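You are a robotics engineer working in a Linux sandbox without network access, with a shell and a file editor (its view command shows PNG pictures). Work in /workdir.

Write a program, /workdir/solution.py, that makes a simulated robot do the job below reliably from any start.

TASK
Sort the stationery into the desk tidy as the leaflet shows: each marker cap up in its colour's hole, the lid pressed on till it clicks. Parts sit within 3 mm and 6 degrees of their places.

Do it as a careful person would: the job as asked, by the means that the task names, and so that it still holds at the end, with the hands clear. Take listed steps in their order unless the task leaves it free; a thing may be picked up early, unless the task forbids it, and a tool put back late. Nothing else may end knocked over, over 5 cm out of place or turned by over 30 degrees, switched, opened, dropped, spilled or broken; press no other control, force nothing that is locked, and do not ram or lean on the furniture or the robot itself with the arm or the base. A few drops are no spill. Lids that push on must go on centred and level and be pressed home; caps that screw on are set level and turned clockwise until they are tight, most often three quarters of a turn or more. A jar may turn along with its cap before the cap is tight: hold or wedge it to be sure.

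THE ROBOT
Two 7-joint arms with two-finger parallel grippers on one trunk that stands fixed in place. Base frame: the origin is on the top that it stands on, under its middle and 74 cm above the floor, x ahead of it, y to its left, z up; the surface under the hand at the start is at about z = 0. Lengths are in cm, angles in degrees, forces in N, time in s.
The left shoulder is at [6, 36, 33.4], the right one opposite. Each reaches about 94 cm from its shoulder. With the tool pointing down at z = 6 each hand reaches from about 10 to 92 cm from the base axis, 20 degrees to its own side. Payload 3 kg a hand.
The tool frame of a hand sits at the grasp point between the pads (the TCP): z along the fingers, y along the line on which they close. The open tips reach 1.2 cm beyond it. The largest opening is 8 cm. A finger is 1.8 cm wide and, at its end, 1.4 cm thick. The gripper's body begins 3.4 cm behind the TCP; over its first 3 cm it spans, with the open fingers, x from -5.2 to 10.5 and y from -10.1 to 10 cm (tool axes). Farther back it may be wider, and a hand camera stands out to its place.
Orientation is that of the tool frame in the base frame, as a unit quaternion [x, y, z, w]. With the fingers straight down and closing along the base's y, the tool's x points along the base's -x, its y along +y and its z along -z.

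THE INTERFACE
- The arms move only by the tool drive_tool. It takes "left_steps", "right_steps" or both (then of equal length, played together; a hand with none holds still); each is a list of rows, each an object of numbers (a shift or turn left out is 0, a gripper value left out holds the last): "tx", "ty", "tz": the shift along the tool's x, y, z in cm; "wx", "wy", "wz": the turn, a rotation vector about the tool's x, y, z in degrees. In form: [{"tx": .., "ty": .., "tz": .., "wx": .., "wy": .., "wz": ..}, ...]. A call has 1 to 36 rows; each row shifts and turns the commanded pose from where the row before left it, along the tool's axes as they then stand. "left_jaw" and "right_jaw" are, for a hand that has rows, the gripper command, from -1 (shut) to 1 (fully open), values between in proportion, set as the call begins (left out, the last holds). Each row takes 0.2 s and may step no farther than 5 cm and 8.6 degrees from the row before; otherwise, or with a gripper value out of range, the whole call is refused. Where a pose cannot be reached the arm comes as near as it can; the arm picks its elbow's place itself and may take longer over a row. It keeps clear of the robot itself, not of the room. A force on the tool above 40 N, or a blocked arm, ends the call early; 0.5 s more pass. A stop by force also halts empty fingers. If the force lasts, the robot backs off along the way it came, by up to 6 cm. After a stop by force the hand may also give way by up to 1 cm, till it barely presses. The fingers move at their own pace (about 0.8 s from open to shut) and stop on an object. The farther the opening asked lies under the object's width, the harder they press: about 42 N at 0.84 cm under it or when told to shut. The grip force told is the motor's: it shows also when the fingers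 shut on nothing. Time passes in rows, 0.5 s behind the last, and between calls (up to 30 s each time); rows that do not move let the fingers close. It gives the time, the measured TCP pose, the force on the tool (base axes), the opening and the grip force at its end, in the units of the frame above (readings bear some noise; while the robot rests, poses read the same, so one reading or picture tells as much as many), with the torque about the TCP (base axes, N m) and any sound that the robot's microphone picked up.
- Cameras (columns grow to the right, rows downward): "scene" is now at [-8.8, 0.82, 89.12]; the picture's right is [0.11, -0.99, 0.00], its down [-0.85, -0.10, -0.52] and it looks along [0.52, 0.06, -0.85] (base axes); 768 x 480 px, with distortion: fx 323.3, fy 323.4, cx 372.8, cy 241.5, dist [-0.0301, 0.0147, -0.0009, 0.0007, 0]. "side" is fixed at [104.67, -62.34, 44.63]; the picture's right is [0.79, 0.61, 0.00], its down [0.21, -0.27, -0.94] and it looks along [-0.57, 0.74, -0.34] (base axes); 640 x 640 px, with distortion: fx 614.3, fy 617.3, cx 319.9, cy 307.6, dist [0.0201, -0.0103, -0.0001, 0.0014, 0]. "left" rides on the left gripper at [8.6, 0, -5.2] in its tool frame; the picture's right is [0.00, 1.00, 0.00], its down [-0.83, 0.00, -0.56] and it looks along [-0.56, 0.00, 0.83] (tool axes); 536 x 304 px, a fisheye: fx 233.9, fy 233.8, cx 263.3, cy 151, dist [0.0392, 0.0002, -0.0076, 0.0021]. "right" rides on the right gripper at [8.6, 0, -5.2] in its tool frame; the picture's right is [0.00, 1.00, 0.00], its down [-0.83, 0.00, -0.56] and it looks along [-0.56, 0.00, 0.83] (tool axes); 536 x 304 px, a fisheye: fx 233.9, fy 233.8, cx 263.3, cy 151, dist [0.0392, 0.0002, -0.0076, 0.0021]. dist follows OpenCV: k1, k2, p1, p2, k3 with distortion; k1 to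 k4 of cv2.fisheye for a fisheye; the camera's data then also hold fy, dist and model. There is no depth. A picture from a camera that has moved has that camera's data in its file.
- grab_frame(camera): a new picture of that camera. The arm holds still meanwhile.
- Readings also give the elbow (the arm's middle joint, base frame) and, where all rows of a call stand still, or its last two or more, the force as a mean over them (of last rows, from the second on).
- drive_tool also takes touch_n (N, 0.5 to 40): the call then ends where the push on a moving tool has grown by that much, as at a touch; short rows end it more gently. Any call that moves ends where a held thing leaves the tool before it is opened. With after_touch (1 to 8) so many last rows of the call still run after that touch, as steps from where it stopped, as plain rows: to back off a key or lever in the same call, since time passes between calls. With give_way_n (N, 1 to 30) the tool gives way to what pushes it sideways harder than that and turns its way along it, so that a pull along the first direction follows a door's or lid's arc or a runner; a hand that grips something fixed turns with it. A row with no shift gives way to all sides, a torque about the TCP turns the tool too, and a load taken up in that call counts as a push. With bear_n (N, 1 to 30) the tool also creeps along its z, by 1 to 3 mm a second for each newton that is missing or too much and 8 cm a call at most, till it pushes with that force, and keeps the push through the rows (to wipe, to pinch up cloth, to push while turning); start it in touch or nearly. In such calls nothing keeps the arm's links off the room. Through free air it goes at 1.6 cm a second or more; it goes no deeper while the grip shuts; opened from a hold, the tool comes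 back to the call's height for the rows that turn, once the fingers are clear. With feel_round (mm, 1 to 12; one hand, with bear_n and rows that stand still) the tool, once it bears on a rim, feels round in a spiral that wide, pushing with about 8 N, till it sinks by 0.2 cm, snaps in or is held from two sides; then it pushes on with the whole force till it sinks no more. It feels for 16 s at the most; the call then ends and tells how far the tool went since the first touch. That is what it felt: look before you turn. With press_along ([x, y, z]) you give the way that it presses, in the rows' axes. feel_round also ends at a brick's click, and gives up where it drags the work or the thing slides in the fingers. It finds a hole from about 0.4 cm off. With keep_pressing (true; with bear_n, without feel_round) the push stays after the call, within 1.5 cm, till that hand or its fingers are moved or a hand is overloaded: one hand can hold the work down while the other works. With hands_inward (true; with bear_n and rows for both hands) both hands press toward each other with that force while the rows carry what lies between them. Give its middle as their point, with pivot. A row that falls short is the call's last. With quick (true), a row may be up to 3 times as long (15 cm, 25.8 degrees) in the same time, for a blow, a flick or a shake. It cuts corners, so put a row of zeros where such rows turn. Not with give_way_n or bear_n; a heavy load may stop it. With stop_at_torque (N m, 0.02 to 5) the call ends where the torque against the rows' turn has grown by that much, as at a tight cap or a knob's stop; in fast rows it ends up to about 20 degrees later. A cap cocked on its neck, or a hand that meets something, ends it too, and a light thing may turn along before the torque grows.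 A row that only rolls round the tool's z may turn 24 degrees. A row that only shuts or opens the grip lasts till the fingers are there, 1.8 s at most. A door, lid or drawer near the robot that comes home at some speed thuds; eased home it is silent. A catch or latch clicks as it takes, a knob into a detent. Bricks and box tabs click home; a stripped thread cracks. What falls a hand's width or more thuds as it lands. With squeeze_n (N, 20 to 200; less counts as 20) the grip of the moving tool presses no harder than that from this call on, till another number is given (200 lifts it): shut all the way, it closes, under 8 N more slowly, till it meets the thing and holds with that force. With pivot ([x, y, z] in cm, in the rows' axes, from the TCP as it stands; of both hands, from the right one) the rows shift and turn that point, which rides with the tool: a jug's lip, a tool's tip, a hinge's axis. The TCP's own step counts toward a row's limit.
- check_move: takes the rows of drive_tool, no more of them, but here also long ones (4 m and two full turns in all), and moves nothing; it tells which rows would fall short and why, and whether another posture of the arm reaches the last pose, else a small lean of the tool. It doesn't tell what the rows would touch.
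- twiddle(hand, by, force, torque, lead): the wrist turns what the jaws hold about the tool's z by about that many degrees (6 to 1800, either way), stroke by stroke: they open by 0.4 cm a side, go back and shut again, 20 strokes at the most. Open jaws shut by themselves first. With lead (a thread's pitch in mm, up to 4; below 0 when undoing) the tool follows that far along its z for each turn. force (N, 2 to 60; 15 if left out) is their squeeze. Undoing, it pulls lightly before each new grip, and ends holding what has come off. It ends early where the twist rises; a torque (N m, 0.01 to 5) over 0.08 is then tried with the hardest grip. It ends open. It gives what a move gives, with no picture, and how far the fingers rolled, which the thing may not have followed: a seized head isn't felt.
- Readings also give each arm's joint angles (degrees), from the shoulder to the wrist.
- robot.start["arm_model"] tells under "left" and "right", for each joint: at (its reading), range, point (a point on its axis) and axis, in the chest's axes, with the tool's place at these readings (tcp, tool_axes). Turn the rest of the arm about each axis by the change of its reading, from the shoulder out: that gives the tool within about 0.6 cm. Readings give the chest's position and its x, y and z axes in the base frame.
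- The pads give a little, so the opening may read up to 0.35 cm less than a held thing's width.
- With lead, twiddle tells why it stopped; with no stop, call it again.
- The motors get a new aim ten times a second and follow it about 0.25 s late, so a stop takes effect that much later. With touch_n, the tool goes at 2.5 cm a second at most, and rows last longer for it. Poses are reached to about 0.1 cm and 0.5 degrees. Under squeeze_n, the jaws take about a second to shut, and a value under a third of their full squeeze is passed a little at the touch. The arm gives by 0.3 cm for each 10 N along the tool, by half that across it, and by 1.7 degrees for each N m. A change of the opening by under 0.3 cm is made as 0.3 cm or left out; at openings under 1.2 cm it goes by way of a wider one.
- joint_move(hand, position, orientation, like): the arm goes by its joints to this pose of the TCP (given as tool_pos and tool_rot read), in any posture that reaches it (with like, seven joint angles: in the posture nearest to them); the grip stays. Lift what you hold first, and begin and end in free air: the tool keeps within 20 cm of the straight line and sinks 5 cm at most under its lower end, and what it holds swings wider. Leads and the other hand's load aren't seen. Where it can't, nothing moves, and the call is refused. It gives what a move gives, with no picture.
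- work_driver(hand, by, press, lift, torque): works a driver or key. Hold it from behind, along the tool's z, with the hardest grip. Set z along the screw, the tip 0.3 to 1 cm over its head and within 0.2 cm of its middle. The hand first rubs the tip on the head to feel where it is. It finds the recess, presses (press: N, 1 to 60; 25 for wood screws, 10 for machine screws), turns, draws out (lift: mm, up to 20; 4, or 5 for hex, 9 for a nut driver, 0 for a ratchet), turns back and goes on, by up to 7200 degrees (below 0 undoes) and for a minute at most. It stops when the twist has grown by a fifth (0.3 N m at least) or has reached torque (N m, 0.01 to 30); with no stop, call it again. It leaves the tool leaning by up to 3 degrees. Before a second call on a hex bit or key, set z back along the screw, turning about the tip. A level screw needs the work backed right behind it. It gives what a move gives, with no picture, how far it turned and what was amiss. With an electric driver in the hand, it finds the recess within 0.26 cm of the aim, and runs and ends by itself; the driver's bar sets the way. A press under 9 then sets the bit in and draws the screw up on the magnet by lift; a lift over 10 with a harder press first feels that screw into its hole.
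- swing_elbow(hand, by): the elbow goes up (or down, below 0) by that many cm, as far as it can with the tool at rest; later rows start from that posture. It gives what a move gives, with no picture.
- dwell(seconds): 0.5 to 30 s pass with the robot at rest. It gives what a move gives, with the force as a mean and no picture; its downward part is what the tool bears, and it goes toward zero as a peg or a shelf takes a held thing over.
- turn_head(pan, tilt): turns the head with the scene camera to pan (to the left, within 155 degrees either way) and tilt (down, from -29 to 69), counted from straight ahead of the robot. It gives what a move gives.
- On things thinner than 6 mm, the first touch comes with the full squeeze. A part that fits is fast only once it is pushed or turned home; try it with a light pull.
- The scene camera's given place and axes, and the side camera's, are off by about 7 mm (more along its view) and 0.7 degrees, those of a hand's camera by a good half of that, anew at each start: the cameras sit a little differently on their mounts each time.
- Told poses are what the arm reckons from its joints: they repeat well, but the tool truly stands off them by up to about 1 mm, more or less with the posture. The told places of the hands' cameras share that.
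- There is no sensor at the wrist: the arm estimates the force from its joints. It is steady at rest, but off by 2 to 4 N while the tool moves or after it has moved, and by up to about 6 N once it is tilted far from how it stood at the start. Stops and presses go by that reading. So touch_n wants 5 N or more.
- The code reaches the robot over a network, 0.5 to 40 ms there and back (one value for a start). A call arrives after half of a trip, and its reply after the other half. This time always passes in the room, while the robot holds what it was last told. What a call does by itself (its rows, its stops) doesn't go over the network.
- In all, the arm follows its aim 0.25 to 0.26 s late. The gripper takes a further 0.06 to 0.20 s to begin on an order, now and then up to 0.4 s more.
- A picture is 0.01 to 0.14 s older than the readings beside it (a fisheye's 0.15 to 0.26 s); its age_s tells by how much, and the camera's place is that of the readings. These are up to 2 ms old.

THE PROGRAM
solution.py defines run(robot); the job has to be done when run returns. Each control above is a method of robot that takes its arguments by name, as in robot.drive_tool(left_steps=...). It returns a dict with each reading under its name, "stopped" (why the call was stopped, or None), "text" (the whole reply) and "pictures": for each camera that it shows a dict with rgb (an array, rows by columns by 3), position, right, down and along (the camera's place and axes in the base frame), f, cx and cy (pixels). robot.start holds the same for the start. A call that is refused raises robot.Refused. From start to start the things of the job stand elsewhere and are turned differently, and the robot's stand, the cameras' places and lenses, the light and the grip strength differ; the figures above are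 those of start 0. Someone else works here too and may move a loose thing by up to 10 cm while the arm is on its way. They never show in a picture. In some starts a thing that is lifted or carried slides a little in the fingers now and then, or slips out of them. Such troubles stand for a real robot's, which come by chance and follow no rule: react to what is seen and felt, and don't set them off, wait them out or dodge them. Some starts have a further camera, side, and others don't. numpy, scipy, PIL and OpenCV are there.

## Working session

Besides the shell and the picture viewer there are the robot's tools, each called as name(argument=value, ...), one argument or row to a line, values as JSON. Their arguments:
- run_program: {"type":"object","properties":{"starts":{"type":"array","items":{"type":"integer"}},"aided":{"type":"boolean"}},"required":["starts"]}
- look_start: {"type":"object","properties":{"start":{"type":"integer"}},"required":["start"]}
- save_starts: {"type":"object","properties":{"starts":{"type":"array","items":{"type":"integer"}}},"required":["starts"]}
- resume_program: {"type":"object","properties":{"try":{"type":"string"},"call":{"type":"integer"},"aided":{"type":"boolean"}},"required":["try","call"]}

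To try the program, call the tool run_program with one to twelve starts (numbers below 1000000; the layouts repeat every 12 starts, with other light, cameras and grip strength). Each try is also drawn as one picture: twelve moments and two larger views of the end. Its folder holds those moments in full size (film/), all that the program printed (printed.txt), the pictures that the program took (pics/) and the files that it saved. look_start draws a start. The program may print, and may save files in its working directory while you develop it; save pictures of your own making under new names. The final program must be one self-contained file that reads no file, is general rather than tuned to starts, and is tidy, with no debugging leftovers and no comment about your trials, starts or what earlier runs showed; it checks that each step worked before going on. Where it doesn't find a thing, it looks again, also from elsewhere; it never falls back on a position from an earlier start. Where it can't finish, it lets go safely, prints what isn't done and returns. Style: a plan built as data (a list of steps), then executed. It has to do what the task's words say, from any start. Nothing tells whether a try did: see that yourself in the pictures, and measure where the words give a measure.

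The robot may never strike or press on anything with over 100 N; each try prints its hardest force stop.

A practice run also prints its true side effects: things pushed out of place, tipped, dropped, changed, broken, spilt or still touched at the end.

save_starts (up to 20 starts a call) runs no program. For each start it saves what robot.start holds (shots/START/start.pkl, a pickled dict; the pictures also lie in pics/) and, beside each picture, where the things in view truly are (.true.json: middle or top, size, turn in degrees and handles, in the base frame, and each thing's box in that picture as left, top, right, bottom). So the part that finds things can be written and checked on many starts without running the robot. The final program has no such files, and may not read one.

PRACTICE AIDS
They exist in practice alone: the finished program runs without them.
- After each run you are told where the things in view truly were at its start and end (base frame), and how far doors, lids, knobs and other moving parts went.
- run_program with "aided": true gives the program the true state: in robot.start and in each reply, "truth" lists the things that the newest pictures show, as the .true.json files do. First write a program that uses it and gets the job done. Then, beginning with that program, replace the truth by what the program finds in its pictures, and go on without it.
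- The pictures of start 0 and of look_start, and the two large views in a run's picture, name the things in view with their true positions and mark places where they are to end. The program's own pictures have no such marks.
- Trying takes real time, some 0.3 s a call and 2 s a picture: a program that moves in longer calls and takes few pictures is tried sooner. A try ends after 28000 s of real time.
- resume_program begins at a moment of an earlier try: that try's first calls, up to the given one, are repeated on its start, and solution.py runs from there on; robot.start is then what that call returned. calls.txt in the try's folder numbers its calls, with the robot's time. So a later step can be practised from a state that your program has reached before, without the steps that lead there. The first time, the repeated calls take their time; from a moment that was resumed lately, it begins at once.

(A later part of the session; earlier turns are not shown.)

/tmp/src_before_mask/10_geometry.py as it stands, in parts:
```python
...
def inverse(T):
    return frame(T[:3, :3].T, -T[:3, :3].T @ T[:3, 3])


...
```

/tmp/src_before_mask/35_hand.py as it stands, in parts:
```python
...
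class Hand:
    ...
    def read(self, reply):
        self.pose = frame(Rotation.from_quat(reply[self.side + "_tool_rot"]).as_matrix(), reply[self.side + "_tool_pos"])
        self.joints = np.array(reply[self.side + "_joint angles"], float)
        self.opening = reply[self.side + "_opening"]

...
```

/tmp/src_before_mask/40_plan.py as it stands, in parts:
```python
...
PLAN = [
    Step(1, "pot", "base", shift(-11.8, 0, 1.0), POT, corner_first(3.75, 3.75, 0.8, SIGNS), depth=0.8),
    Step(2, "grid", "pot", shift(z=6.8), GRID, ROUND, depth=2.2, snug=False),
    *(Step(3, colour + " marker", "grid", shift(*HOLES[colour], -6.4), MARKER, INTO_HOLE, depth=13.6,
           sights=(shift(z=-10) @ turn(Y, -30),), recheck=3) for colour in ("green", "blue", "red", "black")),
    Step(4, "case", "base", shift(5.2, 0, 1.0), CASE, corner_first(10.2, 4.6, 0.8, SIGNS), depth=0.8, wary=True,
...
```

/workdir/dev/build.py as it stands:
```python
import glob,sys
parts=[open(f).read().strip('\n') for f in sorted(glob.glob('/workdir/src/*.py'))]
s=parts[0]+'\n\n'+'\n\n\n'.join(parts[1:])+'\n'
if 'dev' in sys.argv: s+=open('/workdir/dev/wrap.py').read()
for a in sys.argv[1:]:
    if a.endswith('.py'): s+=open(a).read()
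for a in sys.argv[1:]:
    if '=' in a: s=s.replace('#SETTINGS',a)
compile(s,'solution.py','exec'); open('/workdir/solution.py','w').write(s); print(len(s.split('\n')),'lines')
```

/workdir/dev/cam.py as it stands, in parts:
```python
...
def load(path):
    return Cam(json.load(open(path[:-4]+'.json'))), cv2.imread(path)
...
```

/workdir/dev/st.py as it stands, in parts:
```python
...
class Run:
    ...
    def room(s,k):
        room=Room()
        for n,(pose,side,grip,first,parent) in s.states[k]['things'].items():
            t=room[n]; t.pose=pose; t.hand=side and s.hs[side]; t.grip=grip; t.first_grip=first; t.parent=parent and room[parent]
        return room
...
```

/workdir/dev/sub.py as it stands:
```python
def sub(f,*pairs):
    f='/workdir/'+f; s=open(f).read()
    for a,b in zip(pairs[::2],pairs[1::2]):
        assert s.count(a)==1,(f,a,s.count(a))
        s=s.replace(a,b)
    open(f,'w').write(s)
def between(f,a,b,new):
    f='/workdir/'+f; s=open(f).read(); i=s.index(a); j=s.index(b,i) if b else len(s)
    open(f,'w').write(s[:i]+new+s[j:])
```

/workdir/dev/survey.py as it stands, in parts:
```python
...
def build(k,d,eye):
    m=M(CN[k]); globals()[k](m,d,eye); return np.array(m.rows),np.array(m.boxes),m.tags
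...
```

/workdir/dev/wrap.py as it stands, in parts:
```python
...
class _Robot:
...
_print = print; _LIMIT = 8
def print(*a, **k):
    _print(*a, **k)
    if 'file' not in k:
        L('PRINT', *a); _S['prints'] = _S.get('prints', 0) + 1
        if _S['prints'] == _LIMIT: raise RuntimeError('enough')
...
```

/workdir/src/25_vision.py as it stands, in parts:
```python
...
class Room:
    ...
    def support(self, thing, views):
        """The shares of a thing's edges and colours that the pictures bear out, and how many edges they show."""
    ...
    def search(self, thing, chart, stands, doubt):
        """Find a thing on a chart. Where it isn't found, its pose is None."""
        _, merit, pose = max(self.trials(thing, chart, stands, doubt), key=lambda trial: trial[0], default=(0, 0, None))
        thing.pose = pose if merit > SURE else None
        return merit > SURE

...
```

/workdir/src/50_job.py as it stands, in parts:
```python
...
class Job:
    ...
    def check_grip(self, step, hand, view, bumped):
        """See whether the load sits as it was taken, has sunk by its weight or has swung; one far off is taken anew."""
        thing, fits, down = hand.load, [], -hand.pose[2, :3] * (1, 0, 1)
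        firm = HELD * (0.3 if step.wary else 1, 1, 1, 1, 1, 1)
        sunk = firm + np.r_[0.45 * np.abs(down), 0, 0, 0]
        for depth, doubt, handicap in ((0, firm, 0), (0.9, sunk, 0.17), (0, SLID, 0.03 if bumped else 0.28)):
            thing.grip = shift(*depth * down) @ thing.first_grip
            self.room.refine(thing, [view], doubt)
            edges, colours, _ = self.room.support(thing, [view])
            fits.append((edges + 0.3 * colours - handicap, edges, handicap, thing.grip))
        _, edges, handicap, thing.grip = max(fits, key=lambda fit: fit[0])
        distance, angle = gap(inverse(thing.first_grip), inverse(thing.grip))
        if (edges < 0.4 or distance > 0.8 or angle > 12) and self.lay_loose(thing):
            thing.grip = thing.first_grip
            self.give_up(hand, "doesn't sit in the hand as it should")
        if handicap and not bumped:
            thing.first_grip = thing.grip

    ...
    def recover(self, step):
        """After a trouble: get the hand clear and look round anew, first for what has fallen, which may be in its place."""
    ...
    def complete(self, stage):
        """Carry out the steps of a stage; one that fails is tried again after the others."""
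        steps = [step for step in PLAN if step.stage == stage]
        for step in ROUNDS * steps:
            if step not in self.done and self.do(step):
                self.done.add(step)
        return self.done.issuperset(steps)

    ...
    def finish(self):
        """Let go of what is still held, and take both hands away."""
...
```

```bash
cd /workdir && for s in 214:230:400 216:180:330 217:180:330; do IFS=: read n a b <<< "$s"; echo "--- $n"; awk -v a=$a -v b=$b '$1>=a && $1<=b' runs/027_start$n/log.txt | grep -v travel | cut -c1-230 | head -30; done; ls runs/027_start214 | grep hoverfirst | head -4;  ls runs/027_start216 | grep hoverfirst | head -4
```

```text
--- 214
 231  463.6   confirm first divider True [47.76  0.26  2.7 ] y86.9 l90.0 TRUE d[-0.11 -0.05 -0.1 ] dy26.9 tilt90
 243  483.6  choose first divider right 260 [-1.05  3.3   1.95] 3.9 tilt 0 [ 35.  29.   8. 130. -10.  22.  28.]
 247  497.4    jaws 5 4.9 [43.88  0.74 10.73]
 248  497.4   search first divider True [47.79  0.26  2.71] y7.1 l90.0 [(1.55, 0.9), (1.5, 0.9), (1.48, 0.91), (0.98, 0.6)] TRUE d[-0.09 -0.05 -0.09] dy-52.9 tilt90
 248  497.4  approach [47.79  0.26  2.71] y7.1 l90.0 [0. 0. 0. 0. 0. 0.] TRUE d[-0.09 -0.05 -0.09] dy-52.9 tilt90
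 250  502.3    stop touch [] [44.04, 0.76, 3.91] [-1.3, -1.5, 2.0] 4.9 
 251  505.0    jaws 0 3.81 [44.04  0.78  3.91]
 253  507.7  hand over
 269  548.6    jaws 0 0.25 [57.82  2.76 34.91]
 270  550.5    jaws 5 4.99 [54.25 -2.83 33.14]
 273  554.9  handed over left [-0.   -3.22  3.72] [-0.    0.71 -0.71] [57.82  2.76 34.91]
 280  569.2   line_up grip [-0.03  0.01  0.12 -0.98 -0.14  0.07] [0.94 0.93 6.  ] TRUE d[-0.1  -0.03 -0.15] dy0.5 tilt179 | parent [ 0.83  0.93 64.  ] TRUE d[-0.    0.07 -0.04] dy-0.2 tilt0 drift [ 0.09 -0.14 -0.12 -0.09  0.03  0.
 290  588.5    stop touch [] [47.0, 2.03, 9.84] [0.0, -0.1, 0.4] 0.25 
 291  590.5    jaws 1.3 1.33 [47.    2.03  9.83]
 293  593.4 PRINT first divider: the first divider doesn't sit in the hand as it should
 299  604.0    joint_move left [-11.53  -2.    -4.82 122.77  -0.19  59.23 -16.26]
 304  614.7    jaws 8 8.0 [49.12  2.05 17.43]
 313  626.3   hunt first divider [(array([46.3,  2.1,  4.5]), 3), (array([34.7,  1.1,  2.7]), 10), (array([34.6,  3.6,  2.6]), 10)] [(1.39, 0.86)]
 325  665.1  choose first divider left 0 [0.  0.  3.5] 0.2 tilt 3 [  29.   26.   10.  128.  -13.   29. -131.]
 332  687.7    jaws 1.9 1.95 [46.59  1.59 12.98]
 333  687.7   search first divider True [46.42  2.17  2.54] y88.9 l3.5 [(1.41, 0.88), (1.31, 0.83), (1.34, 0.87), (1.02, 0.58)] TRUE d[0.07 0.06 0.19] dy-0.1 tilt174
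 333  687.7  approach [46.42  2.17  2.54] y88.9 l3.5 [0. 0. 0. 0. 0. 0.] TRUE d[0.07 0.06 0.19] dy-0.1 tilt174
 339  698.5    jaws 0 0.15 [46.52  1.93  5.95]
 346  714.2   line_up grip [-0.01  0.03 -0.05  0.21 -0.02  0.12] [ 0.86  0.58 32.  ] TRUE d[-0.15  0.08  0.2 ] dy-0.2 tilt175 | parent [ 1.    0.93 89.  ] TRUE d[-0.    0.07 -0.04] dy-0.2 tilt0 drift [ 0.01  0.03 -0.03  0.11  0.06
 352  720.7   line_up grip [ 0.    0.06 -0.07  0.28  0.02  0.2 ] [ 0.88  0.54 32.  ] TRUE d[-0.14  0.05  0.24] dy-0.5 tilt175 | parent [ 0.95  0.97 75.  ] TRUE d[-0.    0.07 -0.04] dy-0.2 tilt0 drift [ 0.04  0.01 -0.05  0.16  0.1 
 358  728.6    stop touch [] [46.78, 13.1, 9.77] [-0.3, -0.8, 2.0] 0.15 
 358  728.6   lower False entry 1 height 0.00 [ 0.05 -0.05  4.14]
 363  733.0   line_up grip [-0.13  0.02  0.07  0.33  1.59  0.19] [ 0.88  0.56 28.  ] TRUE d[-0.07  0.09  0.04] dy-0.5 tilt174 | parent [ 1.    0.93 89.  ] TRUE d[-0.    0.07 -0.04] dy-0.2 tilt0 drift [ 0.01  0.   -0.03  0.11  0.05
 369  739.4   line_up grip [-0.16  0.03  0.12  0.2   2.24  0.3 ] [ 0.9   0.56 28.  ] TRUE d[-0.13  0.08 -0.01] dy-0.1 tilt173 | parent [ 0.92  0.97 67.  ] TRUE d[-0.    0.07 -0.04] dy-0.2 tilt0 drift [ 0.03  0.02 -0.01  0.15  0.05
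 378  752.3    stop touch [] [46.77, 13.12, 9.6] [-1.2, -0.8, 1.0] 0.15 
--- 216
 181  345.7   confirm first divider True [44.34  2.3   2.7 ] y136.9 l90.0 TRUE d[ 0.03 -0.05 -0.1 ] dy-50.1 tilt90
 193  365.7  choose first divider left 293 [-0.97 -3.7   1.95] 3.9 tilt 23 [ 24.  35.  10. 116.   9.  49.  27.]
 200  388.9    jaws 5 4.99 [50.74  4.28 10.19]
 201  388.9   search first divider True [44.34  2.31  2.7 ] y143.5 l90.0 [(1.58, 0.95), (1.53, 0.95), (1.5, 0.95), (1.0, 0.6)] TRUE d[ 0.04 -0.04 -0.1 ] dy-43.5 tilt90
 201  388.9  approach [44.34  2.31  2.7 ] y143.5 l90.0 [0. 0. 0. 0. 0. 0.] TRUE d[ 0.04 -0.04 -0.1 ] dy-43.5 tilt90
 208  399.2    stop touch [] [48.13, 4.29, 3.84] [-2.1, -0.2, 0.7] 4.99 
 209  402.0    jaws 0 3.81 [48.13  4.3   3.84]
 211  404.6  hand over
 225  445.1    jaws 0 0.18 [57.76 -2.99 33.1 ]
 226  447.1    jaws 5 4.99 [54.17  2.98 34.89]
 229  451.5  handed over right [-0.    3.03  3.85] [ 0.   -0.38 -0.92] [57.76 -2.99 33.1 ]
 241  481.8    joint_move right [ 34.67  14.11  11.8  125.61  -4.39  40.65  49.47]
 243  488.0    stop touch [] [44.43, 4.29, 8.19] [0.8, -1.2, -1.5] 0.18 
 244  490.0    jaws 1.3 1.28 [44.36  4.24  8.23]
 246  492.8 PRINT first divider: the first divider doesn't sit in the hand as it should
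 252  501.9    jaws 8 7.96 [47.41  4.28 17.42]
 273  533.0  choose first divider left 1 [0.  0.  3.5] 0.2 tilt 22 [ 24.  30.  10. 118.   9.  52.  28.]
 280  553.0    jaws 1.9 1.89 [49.72  4.29 13.08]
 281  553.0   search first divider True [46.12  4.28  3.38] y90.7 l22.4 [(1.24, 0.65), (0.98, 0.44), (1.0, 0.48), (0.97, 0.44)] TRUE d[0.26 0.07 0.49] dy0.7 tilt180
 281  553.0  approach [46.12  4.28  3.38] y90.7 l22.4 [0. 0. 0. 0. 0. 0.] TRUE d[0.26 0.07 0.49] dy0.7 tilt180
 289  565.8    jaws 0 0.18 [47.46  4.3   6.68]
 295  572.9   line_up grip [ 0.01  0.    0.06 -1.27 -0.06 -0.51] [ 0.73  0.58 30.  ] TRUE d[0.03 0.02 0.6 ] dy1.0 tilt158 | parent [ 0.99  0.9  90.  ] TRUE d[ 0.02 -0.   -0.04] dy0.3 tilt0 drift [ 0.03 -0.01 -0.01  0.1   0.02  0.0
 301  579.4   line_up grip [-0.   -0.    0.06 -1.48  0.   -0.56] [ 0.76  0.6  30.  ] TRUE d[-0.03  0.04  0.58] dy0.5 tilt157 | parent [ 0.95  0.94 80.  ] TRUE d[ 0.02 -0.   -0.04] dy0.3 tilt0 drift [ 0.05 -0.01  0.06  0.16  0.01  
 306  586.3    stop touch [] [41.78, 13.11, 9.08] [-0.8, -0.6, 1.1] 0.18 
 306  586.3   lower False entry 1 height 0.00 [-0.01 -0.02  3.21]
 311  590.6   line_up grip [ 0.66 -0.   -0.6  -1.08 -9.72 -0.61] [ 0.95  0.69 28.  ] TRUE d[-0.37  0.05  1.27] dy0.6 tilt157 | parent [ 0.99  0.88 90.  ] TRUE d[ 0.12  0.1  -0.04] dy0.3 tilt0 drift [ 0.01 -0.04 -0.    0.13  0.    
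 315  594.9   line_up grip [ 0.57 -0.01 -0.6  -1.28 -7.09 -0.77] [ 0.91  0.61 30.  ] TRUE d[-0.19  0.07  1.3 ] dy0.6 tilt167 | parent [ 0.97  0.85 81.  ] TRUE d[ 0.12  0.1  -0.04] dy0.3 tilt0 drift [ 0.01 -0.03  0.03  0.17  0.01  
 324  607.8    stop touch [] [42.04, 13.02, 9.23] [-1.7, 0.8, -0.5] 0.18 
 324  607.8   lower False entry 5 height 0.00 [-0.13 -0.08  4.12]
 329  612.1   line_up grip [ 0.33 -0.01 -0.52 -1.12 -9.76 -0.8 ] [ 0.91  0.69 30.  ] TRUE d[-0.06  0.1   1.18] dy0.6 tilt160 | parent [ 0.99  0.81 90.  ] TRUE d[ 0.02  0.1  -0.04] dy0.3 tilt0 drift [ 0.05 -0.05  0.01  0.16 -0.   -
--- 217
 184  352.6   confirm first divider True [63.19 -9.04  2.15] y105.7 l85.6 TRUE d[0.05 0.03 0.1 ] dy9.7 tilt88
 184  352.6   search base True [46.6  11.63  0.86] y89.8 l0.1 [(1.52, 0.92), (1.48, 0.93), (0.96, 0.52), (0.93, 0.53)] TRUE d[ 0.    0.03 -0.04] dy-0.2 tilt0
 196  374.1  choose first divider right 293 [-0.97 -3.7   1.95] 3.9 tilt 8 [ 25.  42.   4. 101. -10.  44. -55.]
 200  385.4    jaws 5 4.99 [61.88 -5.01 11.16]
 201  385.4   search first divider True [63.2  -9.04  2.15] y105.5 l85.6 [(1.52, 0.93), (1.47, 0.93), (0.9, 0.44), (0.68, 0.33)] TRUE d[0.05 0.04 0.1 ] dy9.5 tilt88
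 201  385.4  approach [63.2  -9.04  2.15] y105.5 l85.6 [0. 0. 0. 0. 0. 0.] TRUE d[0.05 0.04 0.1 ] dy9.5 tilt88
 209  398.4    jaws 0 3.8 [61.4  -5.76  4.26]
 211  401.0  hand over
 226  436.2    jaws 0 0.14 [54.17  2.78 34.86]
 227  438.3    jaws 5 5.0 [57.96 -2.94 33.24]
 230  442.6  handed over left [-0.    3.03  3.85] [ 0.   -0.38 -0.92] [54.17  2.78 34.86]
 241  472.9    stop touch [] [61.35, -9.09, 7.07] [-1.1, 1.5, 1.7] 0.14 
 242  474.8    jaws 1.3 1.24 [61.35 -9.09  7.07]
 244  477.6 PRINT first divider: the first divider doesn't sit in the hand as it should
 250  489.6    joint_move left [-11.51  -1.96  -4.81 122.72  -0.18  59.23 -16.24]
 255  499.6    jaws 8 7.99 [64.47 -9.05 17.37]
 264  511.4   hunt first divider [(array([62.7, -8.9,  2.6]), 2), (array([61.7, -9.1,  4.8]), 58), (array([ 50.1, -20.2,   2.6]), 3)] [(1.33, 0.78)]
 276  550.8  choose first divider right 0 [0.  0.  3.5] 0.2 tilt 2 [  18.   40.    7.  107.   -6.   35. -151.]
 280  560.6    jaws 1.9 1.93 [63.03 -8.87 11.06]
 281  560.6   search first divider True [62.65 -8.91  0.61] y90.8 l1.7 [(1.37, 0.71), (1.28, 0.67), (1.31, 0.71), (1.04, 0.51)] TRUE d[ 0.01  0.09 -0.34] dy0.8 tilt0
 281  560.6  approach [62.65 -8.91  0.61] y90.8 l1.7 [0. 0. 0. 0. 0. 0.] TRUE d[ 0.01  0.09 -0.34] dy0.8 tilt0
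 289  573.7    jaws 0 0.23 [62.7  -8.92  4.07]
 295  582.6   line_up grip [ 0.   -0.06 -0.49 -0.26  0.   -0.14] [ 0.93  0.84 24.  ] TRUE d[0.02 0.02 0.17] dy0.2 tilt2 | parent [ 0.98  0.98 89.  ] TRUE d[ 0.04  0.19 -0.04] dy-0.1 tilt0 drift [-0.1  -0.1   0.05  0.17  0.04 -0.02
 301  589.0   line_up grip [-0.02 -0.11 -0.55 -0.37 -0.03 -0.04] [ 0.92  0.78 22.  ] TRUE d[0.03 0.11 0.2 ] dy-0.3 tilt2 | parent [ 0.98  0.98 55.  ] TRUE d[ 0.04  0.19 -0.04] dy-0.1 tilt0 drift [-0.09 -0.08  0.1   0.24  0.07 -0. 
 308  600.3    stop touch [] [46.6, 13.02, 5.55] [0.3, 0.8, 0.1] 0.23 
 308  600.3   lower True entry 1 height 0.00 [0.04 0.08 0.25]
 309  602.2    jaws 1.3 1.33 [46.6  13.02  5.55]
 318  623.6    jaws 8 7.99 [49.25 13.2  14.74]
 327  634.2  seated first divider True 3 [0.04 0.08] [ 0.01  0.05 -0.   -0.   -0.   -0.04] [  0.84   0.7  156.  ] TRUE d[-0.   -0.09 -0.09] dy0.0 tilt0
 327  634.2 ===== second divider
o280_hoverfirstdivider.jpg
o346_hoverfirstdivider.jpg
o352_hoverfirstdivider.jpg
o363_hoverfirstdivider.jpg
o295_hoverfirstdivider.jpg
o301_hoverfirstdivider.jpg
o311_hoverfirstdivider.jpg
o315_hoverfirstdivider.jpg
```

```bash
cd /workdir && python3 - <<'E'
exec(open('dev/sub.py').read())
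sub('src/50_job.py','''            edges, colours, _ = self.room.support(thing, [view])
            fits.append((edges + 0.3 * colours - handicap, edges, handicap, thing.grip))
''','''            edges, colours, count = self.room.support(thing, [view])
            edges = (edges * count + 3) / (count + 5)
            fits.append((edges + 0.3 * colours - handicap, edges, handicap, thing.grip))
''')
E
python3 - <<'E'
import glob,re,os
n=0
for f in sorted(glob.glob('/workdir/runs/*/log.txt')):
    L=open(f).read().split('\n')
    if any(' DROP ' in l for l in L): continue
    n+=1; step=None; ap=None
    for i,l in enumerate(L):
        w=l.split()
        if len(w)>3 and w[2]=='=====': step=' '.join(w[3:])
        if len(w)>3 and w[2]=='jaws' and w[3]=='0': ap=(int(w[0]),re.findall(r'\[([^\]]*)\]',l)[0].split())
        if 'stop stopped' in l and 'left the tool' in l:
            pos=re.findall(r'\[([-\d., ]+)\]',l)[0]
            print(f.split('/')[-2],step,'| calls after grip',int(w[0])-ap[0],re.search(r'row \d+',l)[0],'| from',ap[1],'at',pos)
print(n,'runs')
E
```

```text
013_start134 grid | calls after grip 2 row 5 | from ['54.56', '-8.79', '4.93'] at 54.53, -8.8, 11.19
015_start147 second memo block | calls after grip 1 row 3 | from ['64.41', '28.38', '2.95'] at 64.4, 28.37, 4.11
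017_start147 first divider | calls after grip 3 row 4 | from ['48.29', '-22.56', '4.96'] at 48.28, -22.54, 18.23
018_start146 second memo block | calls after grip 4 row 10 | from ['67.33', '34.05', '2.98'] at 56.2, 25.24, 15.6
018_start146 pink clip | calls after grip 4 row 7 | from ['64.97', '-11.24', '2.27'] at 58.94, 0.19, 20.23
024_start186 grid | calls after grip 4 row 4 | from ['44.44', '-13.22', '4.86'] at 45.35, -10.0, 19.95
024_start187 second divider | calls after grip 108 row 3 | from ['48.1', '-17.77', '4.92'] at 42.96, 6.22, 11.34
024_start190 grid | calls after grip 2 row 4 | from ['54.52', '-13.67', '4.84'] at 54.45, -13.69, 10.26
024_start191 grid | calls after grip 2 row 5 | from ['49.49', '-13.7', '4.88'] at 49.42, -13.76, 10.99
024_start191 pink clip | calls after grip 4 row 18 | from ['60.14', '-16.35', '2.32'] at 41.51, 10.21, 18.46
025_start186 lid | calls after grip 2 row 5 | from ['46.1', '49.88', '3.41'] at 46.01, 49.87, 9.65
025_start198 case | calls after grip 2 row 5 | from ['45.95', '41.24', '4.51'] at 45.88, 41.24, 10.74
026_start200 first memo block | calls after grip 2 row 4 | from ['59.88', '24.23', '2.89'] at 59.86, 24.21, 8.91
026_start204 second divider | calls after grip 4 row 35 | from ['43.01', '-22.66', '4.85'] at 41.76, 20.55, 17.43
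026_start207 case | calls after grip 2 row 5 | from ['45.65', '41.27', '4.45'] at 45.63, 41.31, 10.67
64 runs
```

```bash
cd /workdir && ls dev | grep -v '^t[0-9]' | tr '\n' ' '; grep -l resume dev/*.py; sed -n 515,522p runs/026_start204/calls.txt | cut -c1-200; grep -n 'left the tool' runs/024_start187/log.txt runs/024_start191/log.txt | cut -c1-150
```

```text
all7.sh build.py cal.pkl cam.py crops.py dr.py drop.py drops.py e1.py e2.py e3.py explib.py fake.py fin.py fin2.py hb.py leaf.py leaf2.py lg.sh lib.py lu.py model.py mont.py off.py p1.py p2.py p3.py p4.py panel7.png panel8.png panel9.png rectv.py room120.pkl room121.pkl room122.pkl room123.pkl room124.pkl room125.pkl room126.pkl room127.pkl room128.pkl room129.pkl room130.pkl room131.pkl sm.py st.py sub.py survey.pkl survey.py wrap.py 515 934.5 s drive_tool
516 936.0 s drive_tool
517 938.8 s drive_tool
518 946.0 s drive_tool
519 947.1 s drive_tool
520 949.1 s drive_tool
521 950.6 s drive_tool
522 952.0 s drive_tool
runs/024_start187/log.txt:247: 628 1036.1    stop stopped in row 3 (right hand): the held thing left the tool; the commanded pose is now the measured 
runs/024_start187/log.txt:248: 628 1036.1 PRINT second divider: stopped in row 3 (right hand): the held thing left the tool; the commanded pose is now
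runs/024_start191/log.txt:61: 122  212.5    stop stopped in row 5 (right hand): the held thing left the tool; the commanded pose is now the measured o
runs/024_start191/log.txt:62: 122  212.5 PRINT grid: stopped in row 5 (right hand): the held thing left the tool; the commanded pose is now the measur
runs/024_start191/log.txt:287: 715 1250.5    stop stopped in row 18 (left hand): the held thing left the tool; the commanded pose is now the measured 
runs/024_start191/log.txt:288: 715 1250.5 PRINT pink clip: stopped in row 18 (left hand): the held thing left the tool; the commanded pose is now the 
```

```bash
cd /workdir && cat > dev/mkres.py <<'E'
"""python3 dev/mkres.py RUN CALL [last stage]: a dev build that takes up a try at the moment after a trouble."""
import sys,pickle,base64,subprocess,numpy as np
run,call=sys.argv[1],int(sys.argv[2]); last=int(sys.argv[3]) if len(sys.argv)>3 else 9
states=pickle.load(open('/workdir/runs/%s/states.pkl'%run,'rb')); st=[s for s in states if s['call']<=call][-1]; nxt=[s for s in states if s['call']>call][0]
tl=lambda x: None if x is None else np.asarray(x).tolist()
data=dict(things={n:(tl(t[0]),t[4]) for n,t in nxt['things'].items()},step=nxt['step'],mounts={s['side']:tl(s['mount']) for s in states},
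  model=pickle.load(open('/workdir/shots/0/start.pkl','rb'))['arm_model'],last=last)
open('/tmp/res.py','w').write('''
_D0 = %r
_LIMIT = 14
def run(robot):
    rob = _Robot(robot); pics = {}
    for side in ('left', 'right'): reply = rob.grab_frame(camera=side); pics[side] = reply['pictures'][side]
    rob.start = {**reply, 'pictures': pics, 'arm_model': _D0['model']}
    job = _S['job'] = Job(rob); step = next(s for s in PLAN if s.thing == _D0['step'])
    for h in job.hands: h.mount = np.array(_D0['mounts'][h.side])
    for n, (pose, parent) in _D0['things'].items():
        t = job.room[n]; t.pose = pose and np.array(pose); t.parent = parent and job.room[parent]
    job.done = {s for s in PLAN if job.room[s.thing].parent}
    hand = job.busy = min(job.hands, key=lambda h: h.opening); t = job.room[step.thing]
    hand.grasp = step.grasps[0]; hand.load = t; t.hand = hand; t.grip = inverse(hand.grasp.pose)
    try:
        job.recover(step)
        for stage in range(step.stage, _D0['last'] + 1):
            if not job.complete(stage): break
        job.finish(); _print('left', [s.thing for s in PLAN if s not in job.done])
    except Exception: L(_tb.format_exc()); _print(_tb.format_exc()[-700:])
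    _pickle.dump(_states, open('states.pkl', 'wb'))
'''%(data,))
print(subprocess.run(['python3','/workdir/dev/build.py','dev','/tmp/res.py'],capture_output=True,text=True))
E
python3 dev/mkres.py 026_start204 518 5; grep -c 'array(' /tmp/res.py
```

```text
CompletedProcess(args=['python3', '/workdir/dev/build.py', 'dev', '/tmp/res.py'], returncode=0, stdout='1949 lines\n', stderr='')
2
```

resume_program(
  try="026_start204",
  call=518,
  aided=true,
)

```text
start 204: the program crashed; ended at 946 s after 2 calls; force stops 0; side effects: none; picture: runs/028_start204/film.png
truly, at the start (base frame, cm): bamboo base middle [41.5, 11.8, 1.8], turned 90.0 degrees; mesh pot middle [32.1, -22.6, 5.4], turned 175.0 degrees; marker grid middle [49.5, -13.7, 3.1], turned 170.0 degrees; red flipchart marker middle [57.8, -6.9, 1.7], turned 96.0 degrees; black flipchart marker middle [57.7, -0.7, 1.7], turned -94.0 degrees; green flipchart marker middle [57.6, 5.1, 1.7], turned 83.0 degrees; blue flipchart marker middle [57.6, 10.8, 1.7], turned 94.0 degrees; frosted case middle [41.0, 36.8, 3.2], turned -178.0 degrees; divider middle [43.0, -26.7, 3.4], turned 90.0 degrees; memo block middle [58.5, 18.8, 1.8], turned 81.0 degrees; divider middle [43.0, -22.7, 3.4], turned 90.0 degrees; memo block middle [59.5, 28.3, 1.8], turned 104.0 degrees; big pink clip middle [60.0, -16.2, 1.4], turned 160.0 degrees; big green clip middle [59.5, 39.8, 1.4], turned 25.0 degrees; frosted lid middle [41.0, 50.0, 2.3], turned 180.0 degrees; slotted block middle [43.0, -24.7, 1.7], turned 90.0 degrees
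truly, at the end (base frame, cm): bamboo base middle [41.7, 11.7, 1.8], turned 90.0 degrees; mesh pot middle [41.7, -0.1, 6.4], turned 0.0 degrees; marker grid middle [41.6, 0.0, 10.9], turned 90.0 degrees; red flipchart marker middle [43.4, -1.8, 9.1], turned 44.0 degrees; black flipchart marker middle [39.8, -1.7, 9.1], turned 0.0 degrees; green flipchart marker middle [43.5, 1.6, 9.1], turned 112.0 degrees; blue flipchart marker middle [40.0, 1.6, 9.1], turned 180.0 degrees; frosted case middle [41.7, 16.9, 4.2], turned 90.0 degrees; divider middle [41.7, 13.2, 4.3], turned -90.0 degrees; memo block middle [58.5, 18.8, 1.8], turned 81.0 degrees; divider middle [41.9, 19.0, 6.1], turned -102.0 degrees; memo block middle [59.5, 28.3, 1.8], turned 104.0 degrees; big pink clip middle [60.0, -16.3, 1.4], turned 160.0 degrees; big green clip middle [59.5, 39.8, 1.4], turned 25.0 degrees; frosted lid middle [41.0, 50.0, 2.3], turned -180.0 degrees; stationery board middle [47.5, 12.8, 0.5], turned 90.0 degrees
Traceback (most recent call last):
  File "solution.py", line 1935, in run
    job = _S['job'] = Job(rob); step = next(s for s in PLAN if s.thing == _D0['step'])
                      ~~~^^^^^
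  File "solution.py", line 1301, in __init__
    self.hands = [Hand(robot, side) for side in HALVES]
                  ~~~~^^^^^^^^^^^^^
  File "solution.py", line 1057, in __init__
    chest = frame(np.transpose(robot.start["chest axes"]), robot.start["chest position"])
                               ~~~~~~~~~~~^^^^^^^^^^^^^^
KeyError: 'chest axes'
```

```bash
cd /workdir && python3 - <<'E'
s=open('dev/mkres.py').read()
s=s.replace("rob.start = {**reply,","rob.start = {'chest axes': np.eye(3), 'chest position': [0, 0, 33.4], **robot.start, **reply,")
open('dev/mkres.py','w').write(s)
E
python3 dev/mkres.py 026_start204 518 5
```

```text
CompletedProcess(args=['python3', '/workdir/dev/build.py', 'dev', '/tmp/res.py'], returncode=0, stdout='1949 lines\n', stderr='')
```

resume_program(
  try="026_start204",
  call=518,
  aided=true,
)

```text
start 204: the program ran to its end; ended at 953 s after 6 calls; force stops 0; side effects: none; picture: runs/029_start204/film.png
truly, at the start (base frame, cm): bamboo base middle [41.5, 11.8, 1.8], turned 90.0 degrees; mesh pot middle [32.1, -22.6, 5.4], turned 175.0 degrees; marker grid middle [49.5, -13.7, 3.1], turned 170.0 degrees; red flipchart marker middle [57.8, -6.9, 1.7], turned 96.0 degrees; black flipchart marker middle [57.7, -0.7, 1.7], turned -94.0 degrees; green flipchart marker middle [57.6, 5.1, 1.7], turned 83.0 degrees; blue flipchart marker middle [57.6, 10.8, 1.7], turned 94.0 degrees; frosted case middle [41.0, 36.8, 3.2], turned -178.0 degrees; divider middle [43.0, -26.7, 3.4], turned 90.0 degrees; memo block middle [58.5, 18.8, 1.8], turned 81.0 degrees; divider middle [43.0, -22.7, 3.4], turned 90.0 degrees; memo block middle [59.5, 28.3, 1.8], turned 104.0 degrees; big pink clip middle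 [60.0, -16.2, 1.4], turned 160.0 degrees; big green clip middle [59.5, 39.8, 1.4], turned 25.0 degrees; frosted lid middle [41.0, 50.0, 2.3], turned 180.0 degrees; slotted block middle [43.0, -24.7, 1.7], turned 90.0 degrees
truly, at the end (base frame, cm): bamboo base middle [41.7, 11.7, 1.8], turned 90.0 degrees; mesh pot middle [41.7, -0.1, 6.4], turned 0.0 degrees; marker grid middle [41.6, 0.0, 10.9], turned 90.0 degrees; red flipchart marker middle [43.4, -1.8, 9.1], turned 44.0 degrees; black flipchart marker middle [39.8, -1.7, 9.1], turned 0.0 degrees; green flipchart marker middle [43.5, 1.6, 9.1], turned 112.0 degrees; blue flipchart marker middle [40.0, 1.6, 9.1], turned 180.0 degrees; frosted case middle [41.7, 16.9, 4.2], turned 90.0 degrees; divider middle [41.7, 13.2, 4.3], turned -90.0 degrees; memo block middle [58.5, 18.8, 1.8], turned 81.0 degrees; divider middle [54.6, 4.3, 2.9], turned -143.0 degrees; memo block middle [59.5, 28.3, 1.8], turned 104.0 degrees; big pink clip middle [60.0, -16.3, 1.4], turned 160.0 degrees; big green clip middle [59.5, 39.8, 1.4], turned 25.0 degrees; frosted lid middle [41.0, 50.0, 2.3], turned -180.0 degrees; stationery board middle [47.5, 12.8, 0.5], turned 90.0 degrees
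^^^^^^^^^^^^^^^^^^^^^^^^^^^^^
  File "solution.py", line 1100, in drive
    return any(self.call(self.robot.drive_tool, **{self.side + "_steps": rows[first:first + 36]}, **options)
               for first in range(0, len(rows), 36))
  File "solution.py", line 1100, in <genexpr>
    return any(self.call(self.robot.drive_tool, **{self.side + "_steps": rows[first:first + 36]}, **options)
               ~~~~~~~~~^^^^^^^^^^^^^^^^^^^^^^^^^^^^^^^^^^^^^^^^^^^^^^^^^^^^^^^^^^^^^^^^^^^^^^^^^^^^^^^^^^^^
  File "solution.py", line 1079, in call
    raise Trouble(reply["stopped"])
<run_path>.Trouble: stopped in row 10 (right hand): the held thing left the tool; the commanded pose is now the measured one
```

```bash
cd /workdir && head -30 runs/029_start204/log.txt | cut -c1-220; cat runs/029_start204/calls.txt | tail -12; cat runs/028_start204/calls.txt | tail -4
```

```text
   6  953.0    stop stopped in row 10 (right hand): the held thing left the tool; the commanded pose is now the measured one ['heard: thud'] [56.67, 0.25, 32.17] [-0.4, 0.1, -0.1] 0.0 [12.0, 15.0, 26.5, 102.1, -9.4, 65.0
   6  953.0 Traceback (most recent call last):
  File "solution.py", line 1943, in run
    job.recover(step)
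    ~~~~~~~~~~~^^^^^^
  File "solution.py", line 1764, in recover
    views = self.circle([*near[:2], 2])
  File "solution.py", line 1385, in circle
    views.append(self.look_from(hand, pose, 8))
                 ~~~~~~~~~~~~~~^^^^^^^^^^^^^^^
  File "solution.py", line 1359, in look_from
    self.use(hand)
    ~~~~~~~~^^^^^^
  File "solution.py", line 1317, in use
    self.park(self.busy)
    ~~~~~~~~~^^^^^^^^^^^
  File "solution.py", line 1312, in park
    self.travel(hand, place)
    ~~~~~~~~~~~^^^^^^^^^^^^^
  File "solution.py", line 1875, in g
    r = f(s, *a, **k)
  File "solution.py", line 1349, in travel
    hand.drive(poses[1:-1:2] + poses[-1:], 3.0 if hand.load else 4.0)
    ~~~~~~~~~~^^^^^^^^^^^^^^^^^^^^^^^^^^^^^^^^^^^^^^^^^^^^^^^^^^^^^^^
  File "solution.py", line 1100, in drive
    return any(self.call(self.robot.drive_tool, **{self.side + "_steps": rows[first:first + 36]}, **options)
               for first in range(0, len(rows), 36))
  File "solution.py", line 1100, in <genexpr>
    return any(self.call(self.robot.drive_tool, **{self.side + "_steps": rows[first:first + 36]}, **options)
               ~~~~~~~~~^^^^^^^^^^^^^^^^^^^^^^^^^^^^^^^^^^^^^^^^^^^^^^^^^^^^^^^^^^^^^^^^^^^^^^^^^^^^^^^^^^^^
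513 931.0 s drive_tool
514 933.3 s drive_tool
515 934.5 s drive_tool
516 936.0 s drive_tool
517 938.8 s drive_tool
518 946.3 s drive_tool
519 946.3 s grab_frame
520 946.4 s grab_frame
521 947.7 s drive_tool
522 949.2 s drive_tool
523 950.7 s drive_tool
524 953.0 s drive_tool
517 938.8 s drive_tool
518 946.0 s drive_tool
519 946.0 s grab_frame
520 946.0 s grab_frame
```

resume_program(
  try="026_start204",
  call=520,
  aided=true,
)

```text
start 204: the program ran to its end; ended at 1045 s after 47 calls; force stops 0; side effects: none; picture: runs/030_start204/film.png
truly, at the start (base frame, cm): bamboo base middle [41.5, 11.8, 1.8], turned 90.0 degrees; mesh pot middle [32.1, -22.6, 5.4], turned 175.0 degrees; marker grid middle [49.5, -13.7, 3.1], turned 170.0 degrees; red flipchart marker middle [57.8, -6.9, 1.7], turned 96.0 degrees; black flipchart marker middle [57.7, -0.7, 1.7], turned -94.0 degrees; green flipchart marker middle [57.6, 5.1, 1.7], turned 83.0 degrees; blue flipchart marker middle [57.6, 10.8, 1.7], turned 94.0 degrees; frosted case middle [41.0, 36.8, 3.2], turned -178.0 degrees; divider middle [43.0, -26.7, 3.4], turned 90.0 degrees; memo block middle [58.5, 18.8, 1.8], turned 81.0 degrees; divider middle [43.0, -22.7, 3.4], turned 90.0 degrees; memo block middle [59.5, 28.3, 1.8], turned 104.0 degrees; big pink clip middle [60.0, -16.2, 1.4], turned 160.0 degrees; big green clip middle [59.5, 39.8, 1.4], turned 25.0 degrees; frosted lid middle [41.0, 50.0, 2.3], turned 180.0 degrees; slotted block middle [43.0, -24.7, 1.7], turned 90.0 degrees
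truly, at the end (base frame, cm): bamboo base middle [41.7, 11.7, 1.8], turned 90.0 degrees; mesh pot middle [41.7, -0.1, 6.4], turned 0.0 degrees; marker grid middle [41.6, 0.0, 10.9], turned 90.0 degrees; red flipchart marker middle [43.4, -1.8, 9.1], turned 44.0 degrees; black flipchart marker middle [39.8, -1.7, 9.1], turned 0.0 degrees; green flipchart marker middle [43.5, 1.6, 9.1], turned 112.0 degrees; blue flipchart marker middle [40.0, 1.6, 9.1], turned 180.0 degrees; frosted case middle [41.7, 16.9, 4.2], turned 90.0 degrees; divider middle [41.7, 13.2, 4.3], turned -90.0 degrees; memo block middle [58.5, 18.8, 1.8], turned 81.0 degrees; divider middle [41.7, 20.7, 4.3], turned -90.0 degrees; memo block middle [59.5, 28.3, 1.8], turned 104.0 degrees; big pink clip middle [60.0, -16.3, 1.4], turned 160.0 degrees; big green clip middle [59.5, 39.8, 1.4], turned 25.0 degrees; frosted lid middle [41.0, 50.0, 2.3], turned -180.0 degrees; slotted block middle [43.0, -24.7, 1.7], turned 90.0 degrees
left ['first memo block', 'second memo block', 'pink clip', 'green clip', 'lid']
```

```bash
cd /workdir && grep -v travel runs/030_start204/log.txt | cut -c1-240; python3 dev/mkres.py 024_start187 630 5; sed -n 626,632p runs/024_start187/calls.txt
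```

```text
   4  952.5    jaws 1.3 1.28 [41.71 20.66 17.43]
  20  980.2   hunt second divider [(array([41.8, 20.7,  4.6]), 4), (array([27.1, 20.1,  8.8]), 3), (array([29. , 19.7,  4.1]), 3)] [(1.41, 0.87)]
  32 1016.0   confirm second divider True [41.73 20.69  2.4 ] y90.1 l0.0 TRUE d[ 0.03 -0.01  0.05] dy0.1 tilt0
  32 1016.0 ===== second divider
  44 1034.8  seated second divider True 3 [0.04 0.09] [ 0.02 -0.02  0.   -0.   -0.    0.04] [  0.88   0.75 136.  ] TRUE d[ 0.05 -0.06 -0.1 ] dy0.1 tilt0
CompletedProcess(args=['python3', '/workdir/dev/build.py', 'dev', '/tmp/res.py'], returncode=0, stdout='1949 lines\n', stderr='')
626 1033.6 s drive_tool
627 1034.7 s drive_tool
628 1036.1 s drive_tool
629 1037.2 s drive_tool
630 1039.1 s drive_tool
631 1040.6 s drive_tool
632 1041.4 s drive_tool
```

resume_program(
  try="024_start187",
  call=630,
  aided=true,
)

```text
start 187: the program ran to its end; ended at 1962 s after 613 calls; force stops 0; side effects: none; picture: runs/031_start187/film.png
truly, at the start (base frame, cm): bamboo base middle [45.0, 15.3, 1.8], turned -103.0 degrees; mesh pot middle [42.5, -8.2, 5.4], turned 98.0 degrees; marker grid middle [54.5, -8.7, 3.1], turned 170.0 degrees; red flipchart marker middle [62.8, -1.9, 1.7], turned 96.0 degrees; black flipchart marker middle [62.7, 4.4, 1.7], turned -94.0 degrees; green flipchart marker middle [62.6, 10.1, 1.7], turned 83.0 degrees; blue flipchart marker middle [62.6, 15.9, 1.7], turned 94.0 degrees; frosted case middle [46.0, 41.8, 3.2], turned -178.0 degrees; divider middle [48.0, -21.7, 3.4], turned 90.0 degrees; memo block middle [67.7, 23.6, 1.8], turned -3.0 degrees; divider middle [48.0, -17.7, 3.4], turned 90.0 degrees; memo block middle [69.2, 34.1, 1.8], turned -172.0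 degrees; big pink clip middle [65.0, -11.2, 1.4], turned 160.0 degrees; big green clip middle [64.5, 44.9, 1.4], turned 25.0 degrees; frosted lid middle [46.0, 55.0, 2.3], turned -180.0 degrees; slotted block middle [48.0, -19.7, 1.7], turned 90.0 degrees
truly, at the end (base frame, cm): bamboo base middle [45.1, 15.3, 1.8], turned -102.0 degrees; mesh pot middle [47.6, 26.8, 6.4], turned 78.0 degrees; marker grid middle [47.5, 26.8, 10.9], turned -103.0 degrees; red flipchart marker middle [46.1, 28.8, 9.1], turned 167.0 degrees; black flipchart marker middle [49.7, 28.1, 9.1], turned 123.0 degrees; green flipchart marker middle [45.3, 25.5, 9.1], turned -12.0 degrees; blue flipchart marker middle [48.8, 24.7, 9.1], turned 56.0 degrees; frosted case middle [44.0, 10.2, 4.2], turned 78.0 degrees; divider middle [44.8, 13.8, 4.3], turned -103.0 degrees; memo block middle [67.7, 23.6, 1.8], turned -3.0 degrees; divider middle [43.2, 6.5, 4.3], turned 77.0 degrees; memo block middle [69.2, 34.1, 1.8], turned -172.0 degrees; big pink clip middle [65.0, -11.2, 1.4], turned 160.0 degrees; big green clip middle [64.5, 44.9, 1.4], turned 25.0 degrees; frosted lid middle [46.0, 55.0, 2.3], turned -180.0 degrees; slotted block middle [48.0, -19.7, 1.7], turned 90.0 degrees
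second divider: the second divider doesn't go in
second divider: the second divider doesn't go in
second divider: the second divider doesn't go in
left ['first memo block', 'second memo block', 'pink clip', 'green clip', 'lid']
```

```bash
cd /workdir && grep -v 'travel\|stop touch' runs/031_start187/log.txt | sed 's/| parent.*//' | cut -c1-200 | awk 'NR<=32 || NR>76' | head -70
```

```text
   4 1042.1    jaws 1.3 1.29 [42.96  6.19 11.37]
  10 1057.3    jaws 8 7.99 [43.57  6.38 17.34]
  19 1068.7   hunt second divider [(array([41.5,  6.7,  6.4]), 45), (array([24.4, 18.1,  2.2]), 6), (array([35.4, 13.5,  8.6]), 8)] [(1.48, 0.96)]
  31 1103.2   confirm second divider True [40.15  6.93  4.95] y78.3 l45.4 TRUE d[ 0.01 -0.03 -0.28] dy0.3 tilt45
  31 1103.2 ===== second divider
  43 1123.3  choose second divider left 126 [-0.    1.58  3.48] 0.2 tilt 23 [ 26.  21.  10. 130.   8.  51.  18.]
  50 1172.1    jaws 1.9 1.9 [44.15  6.27 14.91]
  51 1172.1   search second divider True [40.13  6.95  4.96] y78.4 l45.5 [(1.39, 0.87), (0.79, 0.32), (0.74, 0.29), (0.72, 0.28)] TRUE d[-0.   -0.01 -0.28] dy0.4 tilt45
  51 1172.1  approach [40.13  6.95  4.96] y78.4 l45.5 [0. 0. 0. 0. 0. 0.] TRUE d[-0.   -0.01 -0.28] dy0.4 tilt45
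  59 1184.6    jaws 0 0.24 [41.56  6.73  8.49]
  65 1197.9   line_up grip [ 0.05 -0.01  0.14 -0.15  0.   -0.05] [0.71 0.87 5.  ] TRUE d[-0.45  0.07 -0.2 ] dy0.5 tilt0 
  71 1204.3   line_up grip [ 0.08  0.01  0.15 -0.75 -0.04  0.17] [1.   0.67 5.  ] TRUE d[-0.4   0.06 -0.24] dy0.4 tilt1 
  73 1207.7   lower False entry 1 height 0.00 [ 0.04 -0.04  3.93]
  78 1212.2   line_up grip [-0.19 -0.07  0.58  0.43 -2.44 -0.56] [ 0.77  0.9  10.  ] TRUE d[-0.88  0.35 -0.47] dy0.8 tilt1 
  84 1218.8   line_up grip [ 0.06 -0.06  0.19  0.91  0.1  -0.25] [1.   0.87 6.  ] TRUE d[-0.49  0.15 -0.25] dy0.0 tilt3 
  91 1227.8   lower False entry 5 height 0.00 [-0.09  0.    4.08]
  96 1232.2   line_up grip [ 0.01 -0.06  0.33 -0.05 -2.62 -0.76] [ 0.81  0.9  10.  ] TRUE d[-0.66  0.23 -0.32] dy0.8 tilt1 
 101 1237.4   line_up grip [-0.06 -0.06  0.48  0.04 -4.62 -0.92] [ 0.86  0.9  10.  ] TRUE d[-0.81  0.29 -0.41] dy0.7 tilt3 
 110 1250.0   lower False entry 5 height 0.00 [-0.06 -0.01  3.4 ]
 115 1254.5   line_up grip [ 0.02 -0.07  0.36  0.71  0.02 -0.15] [1.  0.9 6. ] TRUE d[-0.61  0.23 -0.46] dy-0.2 tilt5 
 121 1260.9   line_up grip [-0.12 -0.06  0.59 -0.03 -4.55 -0.57] [ 0.85  0.9  12.  ] TRUE d[-1.02  0.31 -0.45] dy0.4 tilt1 
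 127 1269.8   lower False entry 5 height 0.00 [0.05 0.04 3.34]
 132 1274.3   line_up grip [ 0.13 -0.08  0.53  0.57  0.09 -0.4 ] [1.  0.9 6. ] TRUE d[-0.53  0.23 -0.68] dy0.6 tilt5 
 134 1276.2   line_up grip [-0.38 -0.06  1.09  0.45 -5.02 -0.33] [0.99 0.9  7.  ] TRUE d[-1.47  0.34 -0.76] dy0.4 tilt1 
 139 1284.8   lower False entry 5 height 0.00 [-0.04  0.08  2.91]
 144 1289.5   line_up grip [-0.28 -0.05  0.87  0.48 -3.44 -0.9 ] [ 0.63  0.9  12.  ] TRUE d[-1.15  0.36 -0.76] dy0.4 tilt6 
 150 1295.8   line_up grip [ 0.01 -0.05  0.5   0.02 -1.7  -0.67] [ 0.81  0.9  10.  ] TRUE d[-0.78  0.25 -0.6 ] dy0.4 tilt5 
 159 1308.3   lower False entry 5 height 0.00 [ 0.11 -0.05  3.47]
 164 1312.7   line_up grip [-0.1  -0.08  0.69  1.19 -0.04 -0.12] [1.  0.9 6. ] TRUE d[-0.93  0.38 -0.69] dy-0.5 tilt2 
 170 1319.2   line_up grip [-0.06 -0.05  0.68  0.29  5.12 -0.77] [ 0.78  0.9  10.  ] TRUE d[-0.89  0.22 -0.79] dy0.6 tilt2 
 179 1332.3   lower False entry 5 height 0.00 [-0.09  0.03  3.67]
 180 1333.6 PRINT second divider: the second divider doesn't go in
 460 1724.1   line_up grip [ 1.04 -0.09  1.7   1.05  2.46  0.18] [ 0.85  0.97 11.  ] TRUE d[-2.13  0.63 -1.74] dy-0.4 tilt14 
 469 1738.0   lower False entry 5 height 0.00 [-0.05 -0.03  1.92]
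 470 1739.8 PRINT second divider: the second divider doesn't go in
 496 1795.4   line_up grip [ 0.51 -0.05  1.17  0.11  2.43  0.03] [1.   0.95 8.  ] TRUE d[-1.93  0.42 -1.49] dy0.1 tilt1 
 500 1799.8   line_up grip [ 0.5  -0.06  1.15  0.29  2.43  0.01] [1.   0.95 8.  ] TRUE d[-1.91  0.53 -1.52] dy-0.6 tilt1 
 504 1805.9   lower False entry 1 height 0.00 [ 0.01 -0.07  2.65]
 509 1810.6   line_up grip [ 0.51 -0.08  1.18  0.21  2.45 -0.04] [1.   0.95 8.  ] TRUE d[-1.98  0.49 -1.48] dy-0.0 tilt0 
 512 1813.7   line_up grip [ 1.46 -0.09 -0.58  0.6  10.11 -0.29] [0.86 0.92 8.  ] TRUE d[-0.15  0.15 -0.5 ] dy-0.3 tilt1 
 521 1827.6   lower False entry 5 height 0.00 [-0.02 -0.05  1.87]
 526 1832.5   line_up grip [ 0.5  -0.07  1.15  0.14  2.45 -0.03] [1.   0.95 8.  ] TRUE d[-2.11  0.49 -1.16] dy-0.4 tilt7 
 532 1838.6   line_up grip [ 0.5  -0.05  1.15 -0.05  2.46  0.02] [1.   0.95 8.  ] TRUE d[-1.93  0.52 -1.54] dy-0.5 tilt1 
 537 1847.5   lower False entry 5 height 0.00 [-0.06  0.03  2.66]
 542 1852.2   line_up grip [ 0.51 -0.06  1.17  0.12  2.45  0.01] [1.   0.95 8.  ] TRUE d[-2.    0.55 -1.45] dy0.1 tilt0 
 548 1858.5   line_up grip [ 0.51 -0.05  1.16  0.24  2.46  0.05] [0.98 0.95 8.  ] TRUE d[-1.9   0.57 -1.5 ] dy-0.6 tilt1 
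 557 1871.6   lower False entry 5 height 0.00 [ 0.07 -0.03  2.66]
 562 1876.2   line_up grip [ 2.25 -0.1  -0.    0.18 18.28 -0.34] [ 0.8   0.97 12.  ] TRUE d[ 0.55 -0.04 -1.56] dy0.2 tilt0 
 568 1882.8   line_up grip [ 0.5  -0.06  1.15  0.03  2.45  0.02] [1.   0.95 8.  ] TRUE d[-2.34  0.57 -0.93] dy-0.4 tilt15 
 574 1893.1   lower False entry 5 height 0.00 [-0.02  0.01  2.61]
 579 1897.7   line_up grip [ 2.33 -0.08 -0.08  0.13 20.61 -0.59] [ 0.83  0.98 12.  ] TRUE d[ 0.73 -0.08 -1.54] dy0.5 tilt0 
 585 1904.3   line_up grip [ 1.34 -0.09 -0.42  0.2  10.62 -0.31] [0.96 0.92 8.  ] TRUE d[-0.47  0.18 -0.54] dy0.2 tilt17 
 591 1915.9   lower True entry 5 height 0.00 [-0.07  0.05 -0.07]
 592 1917.8    jaws 1.3 1.33 [43.24  6.54  6.15]
 610 1951.4  seated second divider True 3 [0.02 0.48] [ 0.01 -0.02  0.   -0.    0.01 -0.24] [  0.72   0.69 156.  ] TRUE d[-0.   -0.05 -0.12] dy0.5 tilt0
```

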